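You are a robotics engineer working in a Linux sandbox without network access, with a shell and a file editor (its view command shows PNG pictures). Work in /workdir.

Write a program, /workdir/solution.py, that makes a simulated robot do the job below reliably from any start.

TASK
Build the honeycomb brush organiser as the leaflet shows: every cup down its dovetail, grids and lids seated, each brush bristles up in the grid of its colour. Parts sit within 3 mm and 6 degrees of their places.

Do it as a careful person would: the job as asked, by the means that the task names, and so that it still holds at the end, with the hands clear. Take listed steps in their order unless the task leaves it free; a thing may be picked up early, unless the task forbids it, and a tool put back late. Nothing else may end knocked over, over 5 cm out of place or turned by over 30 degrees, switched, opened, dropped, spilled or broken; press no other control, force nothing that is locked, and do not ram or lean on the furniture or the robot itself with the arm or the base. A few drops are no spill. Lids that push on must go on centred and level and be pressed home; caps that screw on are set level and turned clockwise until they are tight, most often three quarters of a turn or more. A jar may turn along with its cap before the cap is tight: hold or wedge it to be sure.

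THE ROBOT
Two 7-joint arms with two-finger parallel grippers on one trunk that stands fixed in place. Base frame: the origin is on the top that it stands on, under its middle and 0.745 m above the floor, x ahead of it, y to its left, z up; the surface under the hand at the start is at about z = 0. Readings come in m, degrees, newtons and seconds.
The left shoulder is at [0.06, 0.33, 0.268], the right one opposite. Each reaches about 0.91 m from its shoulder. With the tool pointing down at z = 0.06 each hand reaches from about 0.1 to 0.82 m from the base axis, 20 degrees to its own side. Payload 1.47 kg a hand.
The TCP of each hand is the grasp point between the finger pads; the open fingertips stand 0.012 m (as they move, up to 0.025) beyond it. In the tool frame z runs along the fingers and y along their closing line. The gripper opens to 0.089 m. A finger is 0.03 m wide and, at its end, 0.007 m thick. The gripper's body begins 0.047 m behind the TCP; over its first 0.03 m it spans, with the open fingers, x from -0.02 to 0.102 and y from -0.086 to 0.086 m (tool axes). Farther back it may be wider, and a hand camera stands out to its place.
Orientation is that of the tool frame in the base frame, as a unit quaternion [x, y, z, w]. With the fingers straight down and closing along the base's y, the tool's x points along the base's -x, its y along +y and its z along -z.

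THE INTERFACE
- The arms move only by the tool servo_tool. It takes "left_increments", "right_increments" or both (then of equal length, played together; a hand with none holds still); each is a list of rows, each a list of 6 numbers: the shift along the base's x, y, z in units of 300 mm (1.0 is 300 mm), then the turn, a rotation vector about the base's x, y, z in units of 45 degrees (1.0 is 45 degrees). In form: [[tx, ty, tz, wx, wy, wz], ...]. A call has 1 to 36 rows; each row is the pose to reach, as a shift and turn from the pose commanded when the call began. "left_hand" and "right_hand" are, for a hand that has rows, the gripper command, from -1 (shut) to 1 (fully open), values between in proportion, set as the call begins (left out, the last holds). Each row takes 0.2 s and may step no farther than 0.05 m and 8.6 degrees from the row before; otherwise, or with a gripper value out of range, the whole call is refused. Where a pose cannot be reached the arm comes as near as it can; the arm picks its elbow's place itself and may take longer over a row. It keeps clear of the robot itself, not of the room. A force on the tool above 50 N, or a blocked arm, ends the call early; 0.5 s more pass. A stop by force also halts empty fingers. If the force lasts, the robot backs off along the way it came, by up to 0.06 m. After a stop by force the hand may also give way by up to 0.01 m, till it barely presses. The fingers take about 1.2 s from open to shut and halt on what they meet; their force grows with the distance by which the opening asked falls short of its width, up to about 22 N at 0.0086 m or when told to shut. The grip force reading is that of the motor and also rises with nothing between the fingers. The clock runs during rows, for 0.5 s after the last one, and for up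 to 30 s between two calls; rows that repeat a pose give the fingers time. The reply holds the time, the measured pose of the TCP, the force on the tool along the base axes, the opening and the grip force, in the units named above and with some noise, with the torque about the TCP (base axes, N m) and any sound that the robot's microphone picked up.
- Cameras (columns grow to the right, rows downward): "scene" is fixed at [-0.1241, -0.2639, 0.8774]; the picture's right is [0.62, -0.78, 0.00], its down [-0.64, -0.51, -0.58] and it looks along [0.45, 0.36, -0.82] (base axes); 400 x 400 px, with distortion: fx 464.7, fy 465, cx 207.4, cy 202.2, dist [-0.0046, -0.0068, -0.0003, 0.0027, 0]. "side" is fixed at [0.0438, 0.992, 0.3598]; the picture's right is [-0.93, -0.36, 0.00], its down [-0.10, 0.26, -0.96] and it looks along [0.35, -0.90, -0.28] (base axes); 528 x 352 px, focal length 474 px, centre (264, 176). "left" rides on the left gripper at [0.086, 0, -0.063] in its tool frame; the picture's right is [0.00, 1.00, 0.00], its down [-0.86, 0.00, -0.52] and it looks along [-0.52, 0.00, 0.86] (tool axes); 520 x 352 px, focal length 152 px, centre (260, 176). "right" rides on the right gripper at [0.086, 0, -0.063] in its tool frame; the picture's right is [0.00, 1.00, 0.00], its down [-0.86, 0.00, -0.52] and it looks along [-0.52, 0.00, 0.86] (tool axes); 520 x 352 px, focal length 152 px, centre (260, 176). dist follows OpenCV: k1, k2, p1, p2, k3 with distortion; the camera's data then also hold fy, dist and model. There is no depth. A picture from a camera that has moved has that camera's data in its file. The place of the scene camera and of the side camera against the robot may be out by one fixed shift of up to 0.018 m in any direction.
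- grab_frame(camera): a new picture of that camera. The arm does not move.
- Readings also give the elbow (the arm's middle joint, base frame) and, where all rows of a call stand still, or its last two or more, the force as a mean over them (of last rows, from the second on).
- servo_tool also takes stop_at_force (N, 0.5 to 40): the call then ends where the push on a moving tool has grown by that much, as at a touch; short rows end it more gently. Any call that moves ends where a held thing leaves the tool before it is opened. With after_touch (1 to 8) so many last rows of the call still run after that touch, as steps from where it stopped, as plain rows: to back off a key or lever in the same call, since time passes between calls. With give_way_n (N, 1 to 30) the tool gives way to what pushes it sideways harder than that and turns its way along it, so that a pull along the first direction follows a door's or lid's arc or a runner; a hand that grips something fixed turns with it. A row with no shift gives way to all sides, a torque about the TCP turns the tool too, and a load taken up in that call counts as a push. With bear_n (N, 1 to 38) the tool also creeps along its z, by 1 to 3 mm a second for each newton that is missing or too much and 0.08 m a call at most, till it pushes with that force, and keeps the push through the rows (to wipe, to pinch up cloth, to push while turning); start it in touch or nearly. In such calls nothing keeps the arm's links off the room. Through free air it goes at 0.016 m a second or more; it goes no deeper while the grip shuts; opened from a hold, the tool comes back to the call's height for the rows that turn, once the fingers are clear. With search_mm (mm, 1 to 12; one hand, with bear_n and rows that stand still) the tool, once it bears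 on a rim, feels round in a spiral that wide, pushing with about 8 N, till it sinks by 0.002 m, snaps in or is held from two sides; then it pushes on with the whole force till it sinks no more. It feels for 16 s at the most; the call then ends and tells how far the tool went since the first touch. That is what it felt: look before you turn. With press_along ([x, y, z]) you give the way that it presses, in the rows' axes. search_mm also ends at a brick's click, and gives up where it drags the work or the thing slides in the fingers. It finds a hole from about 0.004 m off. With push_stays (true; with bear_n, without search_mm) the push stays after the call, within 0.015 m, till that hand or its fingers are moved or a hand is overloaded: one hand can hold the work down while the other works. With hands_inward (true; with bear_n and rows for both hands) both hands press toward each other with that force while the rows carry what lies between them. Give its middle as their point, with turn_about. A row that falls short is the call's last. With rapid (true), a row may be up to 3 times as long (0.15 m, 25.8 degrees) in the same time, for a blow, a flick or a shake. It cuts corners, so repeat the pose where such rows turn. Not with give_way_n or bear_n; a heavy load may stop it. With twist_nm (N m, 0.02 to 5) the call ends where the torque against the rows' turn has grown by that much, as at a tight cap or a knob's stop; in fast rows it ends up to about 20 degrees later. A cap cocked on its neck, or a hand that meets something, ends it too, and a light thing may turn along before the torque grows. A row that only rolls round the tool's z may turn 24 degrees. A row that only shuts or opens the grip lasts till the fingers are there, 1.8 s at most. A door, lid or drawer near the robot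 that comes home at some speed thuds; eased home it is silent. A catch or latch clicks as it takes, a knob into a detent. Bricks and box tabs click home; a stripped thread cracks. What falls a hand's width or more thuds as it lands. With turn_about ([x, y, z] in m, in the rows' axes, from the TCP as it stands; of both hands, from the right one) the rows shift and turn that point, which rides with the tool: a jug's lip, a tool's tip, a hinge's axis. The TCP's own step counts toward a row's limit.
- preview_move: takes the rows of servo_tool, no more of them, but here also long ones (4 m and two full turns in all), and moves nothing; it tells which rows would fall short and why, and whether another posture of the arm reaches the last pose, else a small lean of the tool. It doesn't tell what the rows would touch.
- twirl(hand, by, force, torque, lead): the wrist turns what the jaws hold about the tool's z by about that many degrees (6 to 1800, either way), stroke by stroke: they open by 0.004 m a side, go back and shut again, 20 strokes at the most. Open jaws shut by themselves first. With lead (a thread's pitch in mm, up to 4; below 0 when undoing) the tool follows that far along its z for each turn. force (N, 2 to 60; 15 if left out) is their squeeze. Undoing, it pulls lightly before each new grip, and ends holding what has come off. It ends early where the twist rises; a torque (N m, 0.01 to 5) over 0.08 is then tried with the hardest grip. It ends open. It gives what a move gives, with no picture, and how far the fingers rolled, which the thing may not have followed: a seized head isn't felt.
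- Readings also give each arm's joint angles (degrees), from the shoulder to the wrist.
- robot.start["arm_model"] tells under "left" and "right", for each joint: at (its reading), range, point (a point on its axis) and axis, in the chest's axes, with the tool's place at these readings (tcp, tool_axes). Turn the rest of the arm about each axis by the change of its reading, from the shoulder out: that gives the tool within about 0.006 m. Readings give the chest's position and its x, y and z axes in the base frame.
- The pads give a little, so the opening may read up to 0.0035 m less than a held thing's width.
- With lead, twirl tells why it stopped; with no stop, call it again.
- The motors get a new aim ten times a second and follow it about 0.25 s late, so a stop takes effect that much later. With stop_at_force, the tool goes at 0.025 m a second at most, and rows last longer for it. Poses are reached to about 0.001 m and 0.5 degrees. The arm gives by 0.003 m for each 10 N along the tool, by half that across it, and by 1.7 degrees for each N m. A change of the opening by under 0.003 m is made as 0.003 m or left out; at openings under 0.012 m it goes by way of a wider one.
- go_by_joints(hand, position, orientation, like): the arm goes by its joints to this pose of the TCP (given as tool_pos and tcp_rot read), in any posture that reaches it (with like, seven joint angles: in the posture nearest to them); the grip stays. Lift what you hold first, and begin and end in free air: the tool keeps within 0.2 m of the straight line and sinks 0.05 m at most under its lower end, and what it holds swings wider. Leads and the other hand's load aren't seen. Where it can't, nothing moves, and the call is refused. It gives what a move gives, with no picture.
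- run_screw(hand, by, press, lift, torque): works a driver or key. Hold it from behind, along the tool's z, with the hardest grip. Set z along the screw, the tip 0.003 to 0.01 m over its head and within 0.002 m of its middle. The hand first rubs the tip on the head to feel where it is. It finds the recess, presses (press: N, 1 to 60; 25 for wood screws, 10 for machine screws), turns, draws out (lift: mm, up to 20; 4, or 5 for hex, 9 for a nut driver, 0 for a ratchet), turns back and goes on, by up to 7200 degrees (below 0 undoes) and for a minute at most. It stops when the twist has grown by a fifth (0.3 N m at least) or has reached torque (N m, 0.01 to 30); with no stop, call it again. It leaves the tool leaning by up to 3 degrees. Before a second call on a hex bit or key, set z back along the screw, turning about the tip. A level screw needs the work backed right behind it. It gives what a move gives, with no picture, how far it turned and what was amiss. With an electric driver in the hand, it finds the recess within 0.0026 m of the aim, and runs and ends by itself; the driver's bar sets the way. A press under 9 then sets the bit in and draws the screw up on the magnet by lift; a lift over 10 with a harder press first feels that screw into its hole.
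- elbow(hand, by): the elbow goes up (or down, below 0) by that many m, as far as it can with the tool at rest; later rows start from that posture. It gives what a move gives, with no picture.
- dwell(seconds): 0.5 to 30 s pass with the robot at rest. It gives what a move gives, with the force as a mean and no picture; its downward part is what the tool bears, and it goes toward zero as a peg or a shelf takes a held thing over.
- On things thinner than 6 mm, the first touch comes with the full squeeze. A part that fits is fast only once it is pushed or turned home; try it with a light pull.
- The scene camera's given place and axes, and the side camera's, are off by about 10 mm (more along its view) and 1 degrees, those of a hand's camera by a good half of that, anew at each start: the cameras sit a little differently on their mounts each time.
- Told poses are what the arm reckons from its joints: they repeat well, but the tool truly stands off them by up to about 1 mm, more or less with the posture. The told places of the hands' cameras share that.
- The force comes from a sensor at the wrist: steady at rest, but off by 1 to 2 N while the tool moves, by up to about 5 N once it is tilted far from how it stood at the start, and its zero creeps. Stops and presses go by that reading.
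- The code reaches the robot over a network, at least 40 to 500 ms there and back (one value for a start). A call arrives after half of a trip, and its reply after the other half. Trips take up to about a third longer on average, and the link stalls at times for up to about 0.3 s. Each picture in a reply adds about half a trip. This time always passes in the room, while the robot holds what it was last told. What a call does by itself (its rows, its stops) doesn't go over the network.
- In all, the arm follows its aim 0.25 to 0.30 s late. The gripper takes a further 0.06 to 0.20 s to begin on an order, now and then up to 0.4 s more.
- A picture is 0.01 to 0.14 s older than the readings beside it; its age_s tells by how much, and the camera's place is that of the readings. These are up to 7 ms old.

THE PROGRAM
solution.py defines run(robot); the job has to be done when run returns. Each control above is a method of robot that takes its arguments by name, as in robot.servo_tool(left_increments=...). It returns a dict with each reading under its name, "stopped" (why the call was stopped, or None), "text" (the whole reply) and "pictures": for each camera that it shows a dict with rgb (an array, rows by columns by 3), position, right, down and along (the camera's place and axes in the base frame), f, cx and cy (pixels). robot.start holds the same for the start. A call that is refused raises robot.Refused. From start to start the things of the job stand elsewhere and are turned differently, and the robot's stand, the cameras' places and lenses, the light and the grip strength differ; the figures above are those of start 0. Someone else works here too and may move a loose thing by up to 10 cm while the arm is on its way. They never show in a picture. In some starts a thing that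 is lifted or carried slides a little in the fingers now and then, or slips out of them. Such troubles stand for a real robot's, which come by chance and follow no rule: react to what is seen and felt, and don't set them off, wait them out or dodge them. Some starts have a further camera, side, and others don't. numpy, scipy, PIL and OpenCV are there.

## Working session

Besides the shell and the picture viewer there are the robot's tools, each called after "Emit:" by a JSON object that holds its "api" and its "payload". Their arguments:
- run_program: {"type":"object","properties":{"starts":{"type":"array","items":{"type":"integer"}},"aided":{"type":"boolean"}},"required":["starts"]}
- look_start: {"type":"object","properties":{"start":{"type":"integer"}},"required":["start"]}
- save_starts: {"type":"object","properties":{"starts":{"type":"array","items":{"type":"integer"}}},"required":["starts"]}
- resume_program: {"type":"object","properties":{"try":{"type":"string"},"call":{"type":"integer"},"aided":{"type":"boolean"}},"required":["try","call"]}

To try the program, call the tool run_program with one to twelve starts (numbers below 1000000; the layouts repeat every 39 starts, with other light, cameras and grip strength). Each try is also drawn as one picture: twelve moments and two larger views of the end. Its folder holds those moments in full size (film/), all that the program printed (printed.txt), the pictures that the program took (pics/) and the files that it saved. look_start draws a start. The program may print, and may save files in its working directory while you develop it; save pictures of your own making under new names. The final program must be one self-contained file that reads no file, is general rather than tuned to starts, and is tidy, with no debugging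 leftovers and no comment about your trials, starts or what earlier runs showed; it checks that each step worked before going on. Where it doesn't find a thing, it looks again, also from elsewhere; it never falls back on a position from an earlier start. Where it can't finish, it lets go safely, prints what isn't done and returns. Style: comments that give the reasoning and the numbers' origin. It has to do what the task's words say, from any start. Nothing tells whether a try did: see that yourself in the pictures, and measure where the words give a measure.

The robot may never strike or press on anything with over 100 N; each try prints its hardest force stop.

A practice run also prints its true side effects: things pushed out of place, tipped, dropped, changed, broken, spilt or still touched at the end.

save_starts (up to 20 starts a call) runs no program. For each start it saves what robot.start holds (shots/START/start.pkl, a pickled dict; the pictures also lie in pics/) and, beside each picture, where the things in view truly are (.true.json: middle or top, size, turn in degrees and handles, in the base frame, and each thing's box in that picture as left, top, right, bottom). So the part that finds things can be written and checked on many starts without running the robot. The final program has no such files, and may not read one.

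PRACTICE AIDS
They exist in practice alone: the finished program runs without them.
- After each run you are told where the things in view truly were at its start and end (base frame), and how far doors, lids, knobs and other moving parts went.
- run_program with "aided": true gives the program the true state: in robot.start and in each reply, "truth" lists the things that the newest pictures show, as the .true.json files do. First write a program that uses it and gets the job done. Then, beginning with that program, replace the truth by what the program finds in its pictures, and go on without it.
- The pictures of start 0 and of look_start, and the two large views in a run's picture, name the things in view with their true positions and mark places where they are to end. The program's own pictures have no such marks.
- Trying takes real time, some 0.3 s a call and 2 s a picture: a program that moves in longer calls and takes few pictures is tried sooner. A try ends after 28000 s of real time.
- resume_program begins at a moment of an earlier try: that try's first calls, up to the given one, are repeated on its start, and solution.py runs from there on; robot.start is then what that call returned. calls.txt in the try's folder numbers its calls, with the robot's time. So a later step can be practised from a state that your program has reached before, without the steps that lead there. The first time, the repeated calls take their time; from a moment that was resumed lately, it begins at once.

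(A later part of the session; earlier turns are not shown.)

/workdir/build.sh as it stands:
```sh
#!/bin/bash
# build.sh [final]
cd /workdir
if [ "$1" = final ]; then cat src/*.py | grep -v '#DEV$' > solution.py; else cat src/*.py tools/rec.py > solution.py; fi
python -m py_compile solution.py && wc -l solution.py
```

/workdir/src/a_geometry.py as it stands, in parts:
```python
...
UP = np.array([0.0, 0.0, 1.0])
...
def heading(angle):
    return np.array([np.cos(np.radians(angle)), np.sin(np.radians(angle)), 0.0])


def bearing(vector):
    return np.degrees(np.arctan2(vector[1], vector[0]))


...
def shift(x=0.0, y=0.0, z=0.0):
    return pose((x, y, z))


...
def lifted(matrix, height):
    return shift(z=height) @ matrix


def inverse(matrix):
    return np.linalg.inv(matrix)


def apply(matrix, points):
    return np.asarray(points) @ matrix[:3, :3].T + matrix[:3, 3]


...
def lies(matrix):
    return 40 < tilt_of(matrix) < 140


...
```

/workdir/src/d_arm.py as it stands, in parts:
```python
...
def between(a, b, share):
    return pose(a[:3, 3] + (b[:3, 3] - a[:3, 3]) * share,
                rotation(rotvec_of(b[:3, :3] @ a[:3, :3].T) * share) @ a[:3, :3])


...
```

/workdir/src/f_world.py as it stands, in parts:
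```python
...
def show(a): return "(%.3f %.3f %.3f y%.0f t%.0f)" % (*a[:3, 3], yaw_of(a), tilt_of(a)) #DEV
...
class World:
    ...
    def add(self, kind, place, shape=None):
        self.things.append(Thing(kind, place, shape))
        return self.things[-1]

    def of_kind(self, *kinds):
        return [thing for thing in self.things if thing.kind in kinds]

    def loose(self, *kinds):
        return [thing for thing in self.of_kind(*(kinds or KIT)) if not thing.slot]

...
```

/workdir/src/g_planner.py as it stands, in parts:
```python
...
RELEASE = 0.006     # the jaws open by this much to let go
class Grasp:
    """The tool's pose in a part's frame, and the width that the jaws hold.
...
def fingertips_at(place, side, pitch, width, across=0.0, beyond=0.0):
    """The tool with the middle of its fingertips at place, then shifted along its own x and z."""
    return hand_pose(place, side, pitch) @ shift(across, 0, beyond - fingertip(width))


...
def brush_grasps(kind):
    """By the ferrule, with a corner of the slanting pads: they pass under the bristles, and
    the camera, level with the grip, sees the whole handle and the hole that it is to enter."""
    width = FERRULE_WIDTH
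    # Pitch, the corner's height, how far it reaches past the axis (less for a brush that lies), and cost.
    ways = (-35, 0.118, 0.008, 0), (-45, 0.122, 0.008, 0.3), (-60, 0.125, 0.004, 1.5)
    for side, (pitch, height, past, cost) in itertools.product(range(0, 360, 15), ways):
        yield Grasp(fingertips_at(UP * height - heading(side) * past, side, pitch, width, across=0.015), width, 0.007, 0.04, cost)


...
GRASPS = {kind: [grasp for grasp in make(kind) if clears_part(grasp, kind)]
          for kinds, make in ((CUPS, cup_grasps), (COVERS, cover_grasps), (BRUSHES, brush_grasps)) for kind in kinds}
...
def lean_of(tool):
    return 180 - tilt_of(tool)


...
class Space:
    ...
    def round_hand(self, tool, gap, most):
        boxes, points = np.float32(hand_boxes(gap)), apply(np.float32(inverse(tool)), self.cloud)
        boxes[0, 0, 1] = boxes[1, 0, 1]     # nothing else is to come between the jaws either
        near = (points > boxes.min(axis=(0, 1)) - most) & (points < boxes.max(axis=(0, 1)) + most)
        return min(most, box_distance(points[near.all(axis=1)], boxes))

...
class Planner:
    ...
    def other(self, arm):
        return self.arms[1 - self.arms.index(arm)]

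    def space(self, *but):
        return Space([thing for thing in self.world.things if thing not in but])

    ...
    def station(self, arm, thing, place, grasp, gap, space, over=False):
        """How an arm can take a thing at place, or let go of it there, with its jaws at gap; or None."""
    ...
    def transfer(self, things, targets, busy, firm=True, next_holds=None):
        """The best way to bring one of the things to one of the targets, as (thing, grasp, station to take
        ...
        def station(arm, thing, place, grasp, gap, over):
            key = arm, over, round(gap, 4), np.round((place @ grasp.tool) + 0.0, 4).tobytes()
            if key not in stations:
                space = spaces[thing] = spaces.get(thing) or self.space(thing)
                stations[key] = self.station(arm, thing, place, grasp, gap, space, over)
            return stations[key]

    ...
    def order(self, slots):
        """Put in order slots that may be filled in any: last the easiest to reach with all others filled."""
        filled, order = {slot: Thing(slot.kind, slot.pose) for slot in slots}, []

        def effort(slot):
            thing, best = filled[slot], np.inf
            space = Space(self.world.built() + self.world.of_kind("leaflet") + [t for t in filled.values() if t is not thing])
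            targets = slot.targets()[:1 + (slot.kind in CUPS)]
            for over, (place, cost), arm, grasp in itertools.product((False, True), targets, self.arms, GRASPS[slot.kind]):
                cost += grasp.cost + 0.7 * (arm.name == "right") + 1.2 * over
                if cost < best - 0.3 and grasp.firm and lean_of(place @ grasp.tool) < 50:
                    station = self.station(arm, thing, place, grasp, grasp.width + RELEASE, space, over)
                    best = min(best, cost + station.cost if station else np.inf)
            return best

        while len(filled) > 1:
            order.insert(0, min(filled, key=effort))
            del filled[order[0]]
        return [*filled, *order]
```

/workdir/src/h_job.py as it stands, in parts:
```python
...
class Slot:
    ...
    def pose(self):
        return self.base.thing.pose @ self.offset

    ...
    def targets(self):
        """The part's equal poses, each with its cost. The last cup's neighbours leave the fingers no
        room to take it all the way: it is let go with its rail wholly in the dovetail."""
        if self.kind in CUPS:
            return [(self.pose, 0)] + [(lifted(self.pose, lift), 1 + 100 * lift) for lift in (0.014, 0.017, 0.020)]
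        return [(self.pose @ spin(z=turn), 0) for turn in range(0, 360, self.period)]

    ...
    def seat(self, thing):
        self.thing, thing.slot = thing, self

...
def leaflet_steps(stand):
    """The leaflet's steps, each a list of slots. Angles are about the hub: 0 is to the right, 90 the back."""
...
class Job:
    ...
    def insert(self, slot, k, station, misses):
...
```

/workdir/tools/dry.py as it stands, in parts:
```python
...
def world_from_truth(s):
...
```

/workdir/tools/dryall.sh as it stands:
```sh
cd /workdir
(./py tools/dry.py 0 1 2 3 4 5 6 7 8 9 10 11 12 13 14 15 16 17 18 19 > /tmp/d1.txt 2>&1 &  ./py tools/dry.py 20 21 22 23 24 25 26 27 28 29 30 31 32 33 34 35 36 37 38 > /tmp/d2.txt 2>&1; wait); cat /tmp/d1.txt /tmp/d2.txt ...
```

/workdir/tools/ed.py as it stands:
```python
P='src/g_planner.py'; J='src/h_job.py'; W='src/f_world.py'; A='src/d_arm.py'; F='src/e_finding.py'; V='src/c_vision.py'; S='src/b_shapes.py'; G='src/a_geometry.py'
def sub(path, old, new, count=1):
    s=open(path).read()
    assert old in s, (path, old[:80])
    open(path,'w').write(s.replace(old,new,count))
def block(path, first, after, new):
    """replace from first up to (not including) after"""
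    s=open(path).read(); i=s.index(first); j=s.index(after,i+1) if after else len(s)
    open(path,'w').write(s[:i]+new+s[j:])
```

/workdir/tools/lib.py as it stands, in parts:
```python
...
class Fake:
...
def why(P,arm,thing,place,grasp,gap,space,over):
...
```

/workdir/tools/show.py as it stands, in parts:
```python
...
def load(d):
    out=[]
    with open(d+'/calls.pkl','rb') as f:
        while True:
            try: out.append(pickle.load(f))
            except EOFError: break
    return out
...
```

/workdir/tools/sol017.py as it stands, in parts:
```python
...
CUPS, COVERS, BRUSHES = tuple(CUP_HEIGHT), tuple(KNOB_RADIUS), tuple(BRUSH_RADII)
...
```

```bash
cd /workdir && bash tools/dryall.sh
```

```text
1 17 67s NOPLAN
2 20 64s loL:0.2/0.6/0.8Ff
3 15 59s NOPLAN
4 30 78s taL:0.5/0.2/1.1Ff meL:0.0/0.6/0.5Ff NOPLAN
5 17 56s NOPLAN
6 18 49s NOPLAN
7 25 80s loL:0.2/0.6/0.8Ff
8 14 63s NOPLAN
9 30 78s meL:0.2/0.6/0.5Ff loL:0.2/0.6/1.0Ff loL:0.3/0.6/0.7Ff^
10 18 64s NOPLAN
11 17 52s NOPLAN
12 25 66s loL:0.2/0.6/1.0Ff NOPLAN
13 15 58s NOPLAN
14 22 73s meL:0.0/0.6/0.8Ff blR:0.3/0.0/0.6f NOPLAN
16 24 71s meL:0.0/0.6/0.8Ff loL:0.5/0.6/0.7Ff
17 15 65s NOPLAN
18 14 64s NOPLAN
19 20 61s NOPLAN
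20 22 76s loL:0.5/0.6/0.5Ff
21 24 68s loL:0.2/0.6/1.3Ff NOPLAN
22 15 60s NOPLAN
23 22 64s loL:0.2/0.6/0.8Ff
24 26 71s loL:0.3/0.6/0.8Ff
25 21 55s NOPLAN
26 19 75s loL:0.2/0.6/0.8Ff NOPLAN
27 19 54s NOPLAN
28 21 59s loL:0.5/0.6/0.8Ff
29 15 60s NOPLAN
30 22 68s loL:0.2/0.6/1.3Ff NOPLAN
31 17 51s NOPLAN
32 15 71s NOPLAN
33 18 65s loL:0.2/0.6/0.9Ff
34 16 64s NOPLAN
35 24 62s loL:0.5/0.6/0.8Ff
36 28 80s loL:0.3/0.6/0.8Ff loL:0.3/0.6/1.1Ff^
37 24 77s meL:0.2/0.2/0.6Ff blL:1.5/0.5/1.1F NOPLAN
38 16 61s NOPLAN
```

```bash
cd /workdir && cat /tmp/d1.txt /tmp/d2.txt | grep -o "NOPLAN [a-z]* \?[a-z]* " | sort | uniq -c; grep "^[135] " /tmp/d1.txt | cut -c1-500
```

```text
     26 NOPLAN black brush 
1 cpu 17 travel 67s taL:0.0/0.0/0.0 taL:0.5/0.6/0.9 meL:0.0/0.0/0.3 meL:0.2/0.1/0.3 loL:0.3/0.0/0.5 loL:0.3/0.0/0.6^ liL:0.0/0.0/0.5 liL:0.0/0.0/0.4 puL:0.0/0.4/0.3 blL:0.0/0.0/0.3 liL:0.0/0.0/0.3 liL:0.0/0.0/0.3 puL:0.0/0.0/0.1 NOPLAN black brush blL:0.0/0.0/0.1 [2] blL:0.0/0.0/0.8 [2] puL:0.0/0.0/0.1 puL:0.0/0.0/0.5
3 cpu 15 travel 59s taL:0.0/0.2/0.0 taL:0.0/0.0/0.3 meL:0.0/0.0/0.3 meL:0.3/0.0/0.3 loL:0.3/0.0/0.3 loL:0.3/0.0/0.5^ puL:0.0/0.4/0.3 blL:0.0/0.2/0.3 liL:0.0/0.0/0.3 liL:0.0/0.1/0.3 liL:0.0/0.0/0.3 liL:0.0/0.0/0.3 puL:0.0/0.0/0.1 NOPLAN black brush blL:0.0/0.0/0.1 [2] blL:0.0/0.0/0.8 [2] puL:0.0/0.0/0.1 puL:0.0/0.0/0.5
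5 cpu 17 travel 56s taL:0.0/0.0/0.0 taL:0.3/0.0/0.3 meL:0.0/0.0/0.4 meL:0.0/0.8/0.3 loL:0.3/0.0/0.5 loL:0.3/0.0/0.5^ liL:0.0/0.0/0.5 puL:0.0/0.4/0.3 blL:0.0/0.2/0.3 liL:0.0/0.0/0.3 liL:0.0/0.0/0.3 liL:0.0/0.0/0.3 puL:0.0/0.0/0.0 NOPLAN black brush [2] puL:0.0/0.0/0.1 [2] [2] puR:0.0/0.0/0.5 blR:0.0/0.0/0.1 [2] [2] blL:0.0/0.0/0.1
```

```bash
cd /workdir && cat > /tmp/t4.py <<'EOF'
from dry import *
s=int(sys.argv[1])
st=pickle.load(open(f'shots/{s}/start.pkl','rb')); J=Job(Fake(st)); J.world=W=world_from_truth(s); P=J.planner; P.world=W
steps=leaflet_steps(W.stand)
for step in steps[:4]:
    for sl in step:
        th=(W.loose(sl.kind) or [W.add(sl.kind,np.eye(4))])[0]; th.pose=sl.pose; sl.seat(th)
print(show(W.stand.pose))
for sl in P.order(steps[4]):
    th=W.loose(sl.kind)[0]; sp=P.space(th); ok=[]
    for arm in J.arms:
      for over in (False,True):
        for g in GRASPS[sl.kind]:
            if P.station(arm,th,sl.pose,g,g.width+RELEASE,sp,over): ok.append('%s%s%.0f/%.0f'%(arm.name[0],'F'*over,bearing((sl.pose@g.tool)[:3,0]),lean_of(g.tool)))
    print(sl.kind,show(sl.pose),ok)
    way=P.transfer(W.loose(sl.kind),sl.targets(),J.arms[0]); print('   ',bool(way))
    th=way[0] if way else th
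    th.pose=sl.pose; sl.seat(th)
EOF
./py /tmp/t4.py 1
```

```text
(0.353 0.209 0.000 y-117 t0)
purple brush (0.393 0.172 0.015 y-117 t0) ['l48/35', 'l48/60', 'l63/35', 'l63/45', 'l63/60', 'l78/35', 'l78/45', 'l78/60', 'l93/35', 'l93/45', 'l108/35', 'l108/45', 'lF63/45', 'lF78/35', 'lF78/45', 'lF78/60', 'lF93/35', 'lF93/45', 'lF108/35', 'lF108/45']
    True
black brush (0.407 0.199 0.015 y-117 t0) []
    False
black brush (0.394 0.218 0.015 y-117 t0) ['l78/35', 'l78/45', 'l78/60', 'l93/35', 'l93/45', 'l93/60', 'l108/35', 'l108/45', 'l108/60', 'l123/35', 'l123/45', 'l123/60', 'l138/35', 'l-177/35', 'l-162/45', 'l-162/60', 'lF78/35', 'lF78/45', 'lF78/60', 'lF93/35', 'lF93/45', 'lF93/60', 'lF108/35', 'lF108/45', 'lF108/60', 'lF123/35', 'lF123/45', 'lF138/35', 'lF138/45', 'lF153/35', 'lF168/35', 'lF-177/35', 'lF-177/45', 'lF-162/45', 'r-162/45', 'r-162/60']
    True
black brush (0.417 0.219 0.015 y-117 t0) ['l63/35', 'l78/35', 'l78/45', 'l78/60', 'l93/60', 'lF78/60', 'lF93/60']
    True
purple brush (0.370 0.171 0.015 y-117 t0) ['l138/35', 'l168/35', 'l-177/35', 'l-177/45', 'l-162/35', 'l-162/45', 'l-162/60', 'l-147/35', 'l-147/45', 'l-147/60', 'l-132/35', 'l-132/60', 'lF138/35', 'lF153/35', 'lF168/35', 'lF168/45', 'lF-177/35', 'lF-177/45', 'lF-162/35', 'lF-162/45', 'lF-147/35', 'lF-147/45', 'lF-147/60', 'lF-132/35', 'r-177/35', 'r-162/35', 'r-162/45', 'r-162/60', 'r-147/35', 'r-147/45', 'r-147/60', 'r-132/35', 'r-132/60', 'rF-147/35', 'rF-147/45', 'rF-132/35', 'rF-132/60']
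    True
purple brush (0.382 0.152 0.015 y-117 t0) ['l-117/60', 'l-102/35', 'l-102/60', 'l-87/35', 'l-87/45', 'l-87/60', 'l-72/35', 'l-72/45', 'l-72/60', 'r-102/35', 'r-102/60', 'r-87/35', 'r-87/45', 'r-87/60', 'r-72/35', 'r-72/45', 'r-72/60', 'rF-102/35', 'rF-102/60', 'rF-87/35', 'rF-87/45', 'rF-87/60', 'rF-72/35', 'rF-72/60']
    True
```

```bash
cd /workdir && cat > /tmp/t5.py <<'EOF'
from dry import *
s=int(sys.argv[1])
st=pickle.load(open(f'shots/{s}/start.pkl','rb')); J=Job(Fake(st)); J.world=W=world_from_truth(s); P=J.planner; P.world=W
steps=leaflet_steps(W.stand)
for step in steps[:4]:
    for sl in step:
        th=(W.loose(sl.kind) or [W.add(sl.kind,np.eye(4))])[0]; th.pose=sl.pose; sl.seat(th)
print(show(W.of_kind('leaflet')[0].pose))
for sl in steps[4]: print(sl.kind, apply(inverse(W.stand.pose),sl.pose[:3,3]))
sl=P.order(steps[4])[0]; th=W.loose(sl.kind)[0]; sp=P.space(th)
print(apply(inverse(W.stand.pose),sl.pose[:3,3]))
for g in GRASPS[sl.kind]:
    if lean_of(g.tool)<40:
        tool=sl.pose@g.tool; backed=tool@shift(z=-g.stand_off)
        rooms=[sp.round_hand(s,g.width+RELEASE,.007)*1000 for s in [tool, between(tool, backed, 0.5), backed, lifted(tool, 0.02), lifted(tool, 0.05), lifted(backed, 0.04)]]
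        print('%.0f'%bearing(tool[:3,0]),np.round(rooms,1),why(P,J.arms[0],th,sl.pose,g,g.width+RELEASE,sp,False))
EOF
./py /tmp/t5.py 1
```

```text
(0.500 0.220 0.000 y0 t30)
black brush [-0.015  0.052  0.015]
black brush [-0.038  0.052  0.015]
black brush [-0.026  0.033  0.015]
purple brush [0.038 0.052 0.015]
purple brush [0.015 0.052 0.015]
purple brush [0.026 0.033 0.015]
[0.015 0.052 0.015]
-117 [0. 7. 7. 7. 7. 7.] room 0.0 j0:25/25/25/25 j25:25/25/25/25 j-25:25/25/25/25 j55:25/25/25/25 j-55:25/25/25/25
-102 [0. 7. 7. 7. 7. 7.] room 0.0 j0:25/25/25/25 j25:25/25/25/25 j-25:25/25/25/25 j55:25/25/25/25 j-55:25/25/25/25
-87 [0. 7. 7. 7. 7. 7.] room 0.0 j0:25/25/25/25 j25:25/25/25/25 j-25:25/25/25/25 j55:25/25/25/25 j-55:25/25/25/25
-72 [0. 7. 7. 7. 7. 7.] room 0.0 j0:25/25/25/25 j25:25/25/25/25 j-25:25/25/25/25 j55:25/25/25/25 j-55:25/25/25/25
-57 [0.9 7.  7.  7.  7.  7. ] room 0.9 j0:25/25/24/12 j25:25/25/24/12 j-25:25/25/24/12 j55:25/25/24/12 j-55:25/25/24/12
-42 [2.8 7.  7.  7.  7.  7. ] room 2.8 j0:25/25/-8/8 j25:25/25/-8/8 j-25:25/25/-8/8 j55:25/16/-8/8 j-55:25/25/-8/8
-27 [4.8 7.  7.  7.  7.  7. ] room 4.8 j0:25/7/-32/5 j25:25/7/-32/2 j-25:25/9/-32/8 j55:25/8/-32/-6 j-55:25/13/-32/8
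-12 [6.2 7.  7.  7.  7.  7. ] room 6.2 j0:25/7/-46/-9 j25:25/8/-46/-11 j-25:25/7/-46/-7 j55:25/11/-46/-17 j-55:25/7/-46/-4
3 [7. 7. 7. 7. 7. 7.] room 7.0 j0:25/8/-50/-10 j25:25/10/-50/-11 j-25:25/7/-50/-9 j55:25/13/-50/-15 j-55:25/7/-50/-8
18 [7. 7. 7. 7. 7. 7.] room 7.0 j0:25/11/-42/2 j25:25/12/-42/1 j-25:25/9/-42/2 j55:25/16/-42/-0 j-55:25/8/-42/1
33 [7. 7. 7. 7. 7. 7.] room 7.0 j0:25/25/-24/8 j25:25/25/-24/8 j-25:25/25/-24/8 j55:25/25/-24/8 j-55:25/23/-24/8
48 [7. 7. 7. 7. 7. 7.] room 7.0 j0:25/25/4/8 j25:25/25/4/8 j-25:25/25/4/8 j55:25/25/4/8 j-55:25/25/4/8
63 [7. 7. 7. 7. 7. 7.] room 7.0 j0:25/25/25/25 j25:25/25/25/25 j-25:25/25/25/25 j55:25/25/25/25 j-55:25/25/25/25
78 [6.3 7.  7.  7.  7.  7. ] room 6.3 j0:25/25/25/25 j25:25/25/25/25 j-25:25/25/25/25 j55:25/25/24/25 j-55:25/25/25/25
93 [4.6 7.  7.  7.  7.  7. ] room 4.6 j0:25/25/25/25 j25:25/25/25/25 j-25:25/25/25/25 j55:25/25/lim/1 j-55:25/25/25/25
108 [2.8 7.  7.  7.  7.  7. ] room 2.8 j0:25/25/25/25 j25:25/25/25/25 j-25:25/25/25/25 j55:25/-29/lim/lim j-55:25/25/25/25
123 [0.9 7.  7.  7.  7.  7. ] room 0.9 j0:25/25/25/25 j25:25/25/25/25 j-25:25/25/25/25 j55:11/-87/lim/lim j-55:25/25/lim/25
138 [0. 7. 7. 7. 7. 7.] room 0.0 j25:25/25/25/25 j55:25/-22/lim/lim
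153 [0. 7. 7. 7. 7. 7.] room 0.0 j55:25/25/lim/lim j-55:25/25/lim/lim
168 [0. 7. 7. 7. 7. 7.] room 0.0 j-25:25/25/25/25 j-55:25/25/lim/lim
-177 [0. 7. 7. 7. 7. 7.] room 0.0 j0:25/25/25/25 j-25:25/25/25/25 j-55:25/25/lim/lim
-162 [0. 7. 7. 7. 7. 7.] room 0.0 j0:25/25/25/25 j25:25/25/25/25 j-25:25/25/25/25 j55:25/25/1/25 j-55:25/25/lim/lim
-147 [0. 7. 7. 7. 7. 7.] room 0.0 j0:25/25/25/25 j25:25/25/25/25 j-25:25/25/25/25 j55:25/25/16/25 j-55:25/25/lim/25
-132 [0. 7. 7. 7. 7. 7.] room 0.0 j0:25/25/25/25 j25:25/25/25/25 j-25:25/25/25/25 j55:25/25/25/25 j-55:25/25/25/25
```

```bash
cd /workdir && ./py - <<'EOF'
from ed import *
sub(P,'''    # Pitch, the corner's height, how far it reaches past the axis (less for a brush that lies), and cost.
    ways = (-35, 0.118, 0.008, 0), (-45, 0.122, 0.008, 0.3), (-60, 0.125, 0.004, 1.5)
''','''    # Pitch, the corner's height, how far it reaches past the axis, and cost. The third way clears a grid's
    # knob, and the fourth the table beside a brush that lies.
    ways = (-35, 0.118, 0.008, 0), (-45, 0.122, 0.008, 0.3), (-32, 0.125, 0.006, 0.7), (-60, 0.125, 0.004, 1.5)
''')
sub(P,'''        yield Grasp(fingertips_at(UP * height - heading(side) * past, side, pitch, width, across=0.015), width, 0.007, 0.04, cost)
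''','''        tool = fingertips_at(UP * height - heading(side) * past, side, pitch, width, across=0.015)
        yield Grasp(tool, width, 0.007, 0.04, cost)
''')
EOF
./py /tmp/t4.py 1 | cut -c1-400; bash tools/dryall.sh; cat /tmp/d1.txt /tmp/d2.txt | grep -o "\(bl\|pu\)[LR]:[0-9.]*" | sed 's/.*://' | sort | uniq -c
```

```text
(0.353 0.209 0.000 y-117 t0)
black brush (0.417 0.219 0.015 y-117 t0) ['l-117/32', 'l-102/32', 'l-87/32', 'l-72/32', 'l63/35', 'l63/32', 'l63/60', 'l78/35', 'l78/45', 'l78/32', 'l78/60', 'l93/35', 'l93/45', 'l93/32', 'l93/60', 'l108/35', 'l108/45', 'l108/32', 'l108/60', 'l123/32', 'l138/32', 'l153/32', 'l168/32', 'l-177/32', 'l-162/32', 'l-147/32', 'l-132/32', 'lF-117/32', 'lF-102/32', 'lF-87/32', 'lF78/45', 'lF78/60', 'lF93/
    True
black brush (0.394 0.218 0.015 y-117 t0) ['l-117/32', 'l-102/32', 'l93/60', 'l108/35', 'l108/45', 'l108/32', 'l108/60', 'l123/35', 'l123/45', 'l123/32', 'l123/60', 'l138/35', 'l138/32', 'l153/32', 'l168/32', 'l-177/35', 'l-177/32', 'l-162/35', 'l-162/45', 'l-162/32', 'l-162/60', 'l-147/35', 'l-147/45', 'l-147/32', 'l-132/35', 'l-132/45', 'l-132/32', 'lF-117/32', 'lF-102/32', 'lF93/60', 'lF108/35',
    True
black brush (0.407 0.199 0.015 y-117 t0) ['l-117/35', 'l-117/32', 'l-117/60', 'l-102/35', 'l-102/45', 'l-102/32', 'l-102/60', 'l-87/35', 'l-87/45', 'l-87/32', 'l-87/60', 'l-72/35', 'l-72/45', 'l-72/32', 'l-72/60', 'l-57/32', 'l-132/35', 'l-132/45', 'l-132/32', 'l-132/60', 'lF-117/35', 'lF-117/32', 'lF-102/35', 'lF-102/45', 'lF-132/35', 'lF-132/45', 'lF-132/32', 'lF-132/60', 'r-117/32', 'r-102/35',
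    False
purple brush (0.393 0.172 0.015 y-117 t0) ['l-117/32', 'l-72/32', 'l-162/32', 'lF-117/32', 'lF-162/32', 'r-72/32', 'r-162/32', 'rF-117/32', 'rF-162/32']
    True
purple brush (0.370 0.171 0.015 y-117 t0) ['l138/35', 'l168/35', 'l-177/35', 'l-177/45', 'l-162/35', 'l-162/45', 'l-162/32', 'l-162/60', 'l-147/35', 'l-147/45', 'l-147/60', 'l-132/35', 'l-132/60', 'lF138/35', 'lF153/35', 'lF153/32', 'lF168/35', 'lF168/45', 'lF-177/35', 'lF-177/45', 'lF-162/35', 'lF-162/45', 'lF-162/32', 'lF-147/35', 'lF-147/45', 'lF-147/60', 'lF-132/35', 'r-177/35', 'r-162/35', 'r
    True
purple brush (0.382 0.152 0.015 y-117 t0) ['l-117/60', 'l-102/35', 'l-102/60', 'l-87/35', 'l-87/45', 'l-87/60', 'l-72/35', 'l-72/45', 'l-72/32', 'l-72/60', 'r-102/35', 'r-102/60', 'r-87/35', 'r-87/45', 'r-87/60', 'r-72/35', 'r-72/45', 'r-72/32', 'r-72/60', 'rF-102/35', 'rF-102/60', 'rF-87/35', 'rF-87/45', 'rF-87/60', 'rF-72/35', 'rF-72/60']
    True
1 18 64s NOPLAN
2 21 64s loL:0.2/0.6/0.8Ff
3 17 57s NOPLAN
4 33 78s taL:0.5/0.2/1.1Ff meL:0.0/0.6/0.5Ff NOPLAN
7 26 80s loL:0.2/0.6/0.8Ff
9 32 78s meL:0.2/0.6/0.5Ff loL:0.2/0.6/1.0Ff loL:0.3/0.6/0.7Ff^
10 20 64s NOPLAN
12 29 69s loL:0.2/0.6/1.0Ff
13 18 54s NOPLAN
14 26 74s meL:0.0/0.6/0.8Ff NOPLAN
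16 30 71s meL:0.0/0.6/0.8Ff loL:0.5/0.6/0.7Ff
17 21 65s NOPLAN
20 21 71s loL:0.5/0.6/0.5Ff
21 24 76s loL:0.2/0.6/1.3Ff
23 24 64s loL:0.2/0.6/0.8Ff
24 26 71s loL:0.3/0.6/0.8Ff
26 21 75s loL:0.2/0.6/0.8Ff NOPLAN
28 23 59s loL:0.5/0.6/0.8Ff
30 22 67s loL:0.2/0.6/1.3Ff
33 21 65s loL:0.2/0.6/0.9Ff
35 28 62s loL:0.5/0.6/0.8Ff
36 34 80s loL:0.3/0.6/0.8Ff loL:0.3/0.6/1.1Ff^
37 32 70s meL:0.2/0.2/0.6Ff NOPLAN
    279 0.0
     24 0.7
```

```bash
cd /workdir && cat > /tmp/t6.py <<'EOF'
from dry import *
s=int(sys.argv[1])
st=pickle.load(open(f'shots/{s}/start.pkl','rb')); J=Job(Fake(st)); J.world=W=world_from_truth(s); P=J.planner; P.world=W
steps=leaflet_steps(W.stand)
for step in steps[:4]:
    for sl in step:
        th=(W.loose(sl.kind) or [W.add(sl.kind,np.eye(4))])[0]; th.pose=sl.pose; sl.seat(th)
print([t.kind+show(t.pose) for t in W.loose()])
for sl in P.order(steps[4]):
    way=P.transfer(W.loose(sl.kind),sl.targets(),J.arms[0]); print(sl.kind,bool(way))
    if not way:
      for th in W.loose(sl.kind):
        sp=P.space(th); print(show(th.pose))
        for g in GRASPS[sl.kind]:
          if abs(lean_of(g.tool)-35)<1:
            tool=th.pose@g.tool; backed=tool@shift(z=-g.stand_off)
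            rooms=[sp.round_hand(s,g.opening,.007)*1000 for s in [tool, between(tool, backed, 0.5), backed, lifted(tool, 0.02), lifted(tool, 0.05), lifted(backed, 0.04)]]
            print('%.0f'%bearing(tool[:3,0]),np.round(rooms,1),why(P,J.arms[0],th,th.pose,g,g.opening,sp,False))
      break
    th=way[0]
    th.pose=sl.pose; sl.seat(th)
EOF
./py /tmp/t6.py 1 | cut -c1-300
```

```text
['black brush(0.365 -0.066 0.007 y-90 t0)', 'black brush(0.408 -0.111 0.007 y-90 t0)', 'black brush(0.365 -0.156 0.007 y-90 t0)', 'purple brush(0.408 -0.066 0.007 y-90 t0)', 'purple brush(0.365 -0.111 0.007 y-90 t0)', 'purple brush(0.408 -0.156 0.007 y-90 t0)']
black brush True
black brush True
black brush False
(0.408 -0.111 0.007 y-90 t0)
-90 [0. 0. 0. 0. 7. 7.] room 0.0 j0:25/lim/lim/lim j25:25/lim/lim/lim j-25:25/lim/lim/lim j55:str/lim/lim/lim j-55:-1/lim/lim/lim
-75 [0. 0. 0. 0. 7. 7.] room 0.0 
-60 [0. 0. 0. 0. 7. 7.] room 0.0 
-45 [0. 0. 0. 0. 7. 7.] room 0.0 
-30 [0.  5.4 6.4 1.7 7.  7. ] room 0.0 
-15 [1.3 7.  7.  7.  7.  7. ] room 1.3 j0:str/lim/lim/lim j25:25/lim/lim/lim j-25:str/lim/lim/lim j55:str/lim/lim/lim j-55:str/lim/lim/lim
-0 [7. 7. 7. 7. 7. 7.] room 7.0 j0:25/16/lim/lim j25:25/21/lim/lim j-25:25/15/lim/lim j55:25/25/lim/lim j-55:25/str/lim/lim
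15 [1.3 7.  7.  7.  7.  7. ] room 1.3 j0:25/12/-59/-21 j25:25/17/-59/-16 j-25:25/20/-59/-23 j55:25/20/-59/-12 j-55:25/22/-59/-20
30 [0.  5.4 6.4 1.7 7.  7. ] room 0.0 j0:25/25/-43/-1 j25:25/25/-43/-4 j-25:25/25/-43/2 j55:25/25/-43/-3 j-55:25/25/-43/3
45 [0. 0. 0. 0. 7. 7.] room 0.0 j0:25/25/-17/4 j25:25/25/-17/4 j-25:25/25/-17/4 j55:25/25/-17/4 j-55:25/25/-17/4
60 [0. 0. 0. 0. 7. 7.] room 0.0 j0:25/25/16/5 j25:25/25/16/5 j-25:25/25/16/5 j55:25/25/16/5 j-55:25/25/16/5
75 [0. 0. 0. 0. 7. 7.] room 0.0 j0:25/25/25/25 j25:25/25/25/25 j-25:25/25/25/25 j55:25/25/25/25 j-55:25/25/25/25
90 [0. 0. 0. 0. 7. 7.] room 0.0 j0:25/25/25/25 j25:25/25/25/25 j-25:25/25/25/25 j55:25/25/25/25 j-55:25/25/25/25
105 [0. 0. 0. 0. 7. 7.] room 0.0 j0:25/25/25/25 j-25:25/25/25/25 j-55:25/25/25/25
120 [0. 0. 0. 0. 7. 7.] room 0.0 j-55:25/25/lim/lim
135 [0. 0. 0. 0. 7. 7.] room 0.0 j55:25/25/lim/lim
150 [0. 0. 0. 0. 7. 7.] room 0.0 j0:25/25/25/25 j25:25/25/25/25 j55:25/25/25/25
165 [0. 0. 0. 0. 7. 7.] room 0.0 j0:25/25/25/25 j25:25/25/25/25 j-25:25/25/25/25 j55:25/25/25/25 j-55:25/25/25/25
180 [0. 0. 0. 0. 7. 7.] room 0.0 j0:25/25/25/25 j25:25/25/25/25 j-25:25/25/25/25 j55:25/25/25/25 j-55:19/25/25/25
-165 [0. 0. 0. 0. 7. 7.] room 0.0 j0:25/25/25/25 j25:25/25/25/25 j-25:25/25/25/25 j55:25/25/25/25 j-55:-21/-8/25/13
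-150 [0. 0. 0. 0. 7. 7.] room 0.0 j0:25/25/25/25 j25:25/25/25/25 j-25:25/23/25/25 j55:25/25/25/25 j-55:-50/-48/0/-28
-135 [0. 0. 0. 0. 7. 7.] room 0.0 j0:25/25/25/25 j25:25/25/25/25 j-25:17/11/25/15 j55:25/25/25/25 j-55:-67/-65/-25/-55
-120 [0. 0. 0. 0. 7. 7.] room 0.0 j0:25/25/25/25 j25:25/25/25/25 j-25:14/8/25/14 j55:25/25/25/25 j-55:-73/-71/-26/-58
-105 [0. 0. 0. 0. 7. 7.] room 0.0 j0:25/25/lim/lim j25:25/25/lim/lim j-25:25/25/lim/str j55:25/25/lim/lim j-55:-48/-31/lim/lim
```

```bash
cd /workdir && ./py - <<'EOF'
from ed import *
sub(P,'''            order.insert(0, min(filled, key=effort))
''','''            # The brushes' colours take turns: in their rack, those of one colour box in one of the other.
            kinds = [slot.kind for slot in filled]
            due = [slot for slot in filled if slot.kind not in BRUSHES or 2 * kinds.count(slot.kind) >= len(kinds)]
            order.insert(0, min(due, key=effort))
''')
EOF
bash tools/dryall.sh; cat /tmp/d1.txt /tmp/d2.txt | grep -o "\(bl\|pu\)[LR]:[0-9.]*" | sed 's/.*://' | sort | uniq -c
```

```text
2 24 71s loL:0.2/0.6/0.8Ff
4 35 85s taL:0.5/0.2/1.1Ff meL:0.0/0.6/0.5Ff
7 28 76s loL:0.2/0.6/0.8Ff
9 39 78s meL:0.2/0.6/0.5Ff loL:0.2/0.6/1.0Ff loL:0.3/0.6/0.7Ff^
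12 30 69s loL:0.2/0.6/1.0Ff
14 22 77s meL:0.0/0.6/0.8Ff
16 30 73s meL:0.0/0.6/0.8Ff loL:0.5/0.6/0.7Ff
20 26 71s loL:0.5/0.6/0.5Ff
21 26 72s loL:0.2/0.6/1.3Ff
23 26 71s loL:0.2/0.6/0.8Ff
24 30 71s loL:0.3/0.6/0.8Ff
26 22 84s loL:0.2/0.6/0.8Ff
28 27 62s loL:0.5/0.6/0.8Ff
30 27 68s loL:0.2/0.6/1.3Ff
33 22 68s loL:0.2/0.6/0.9Ff
35 27 68s loL:0.5/0.6/0.8Ff
36 33 80s loL:0.3/0.6/0.8Ff loL:0.3/0.6/1.1Ff^
37 29 75s meL:0.2/0.2/0.6Ff
    289 0.0
     23 0.7
```

```bash
cd /workdir && ./build.sh
```

```text
2366 solution.py
```

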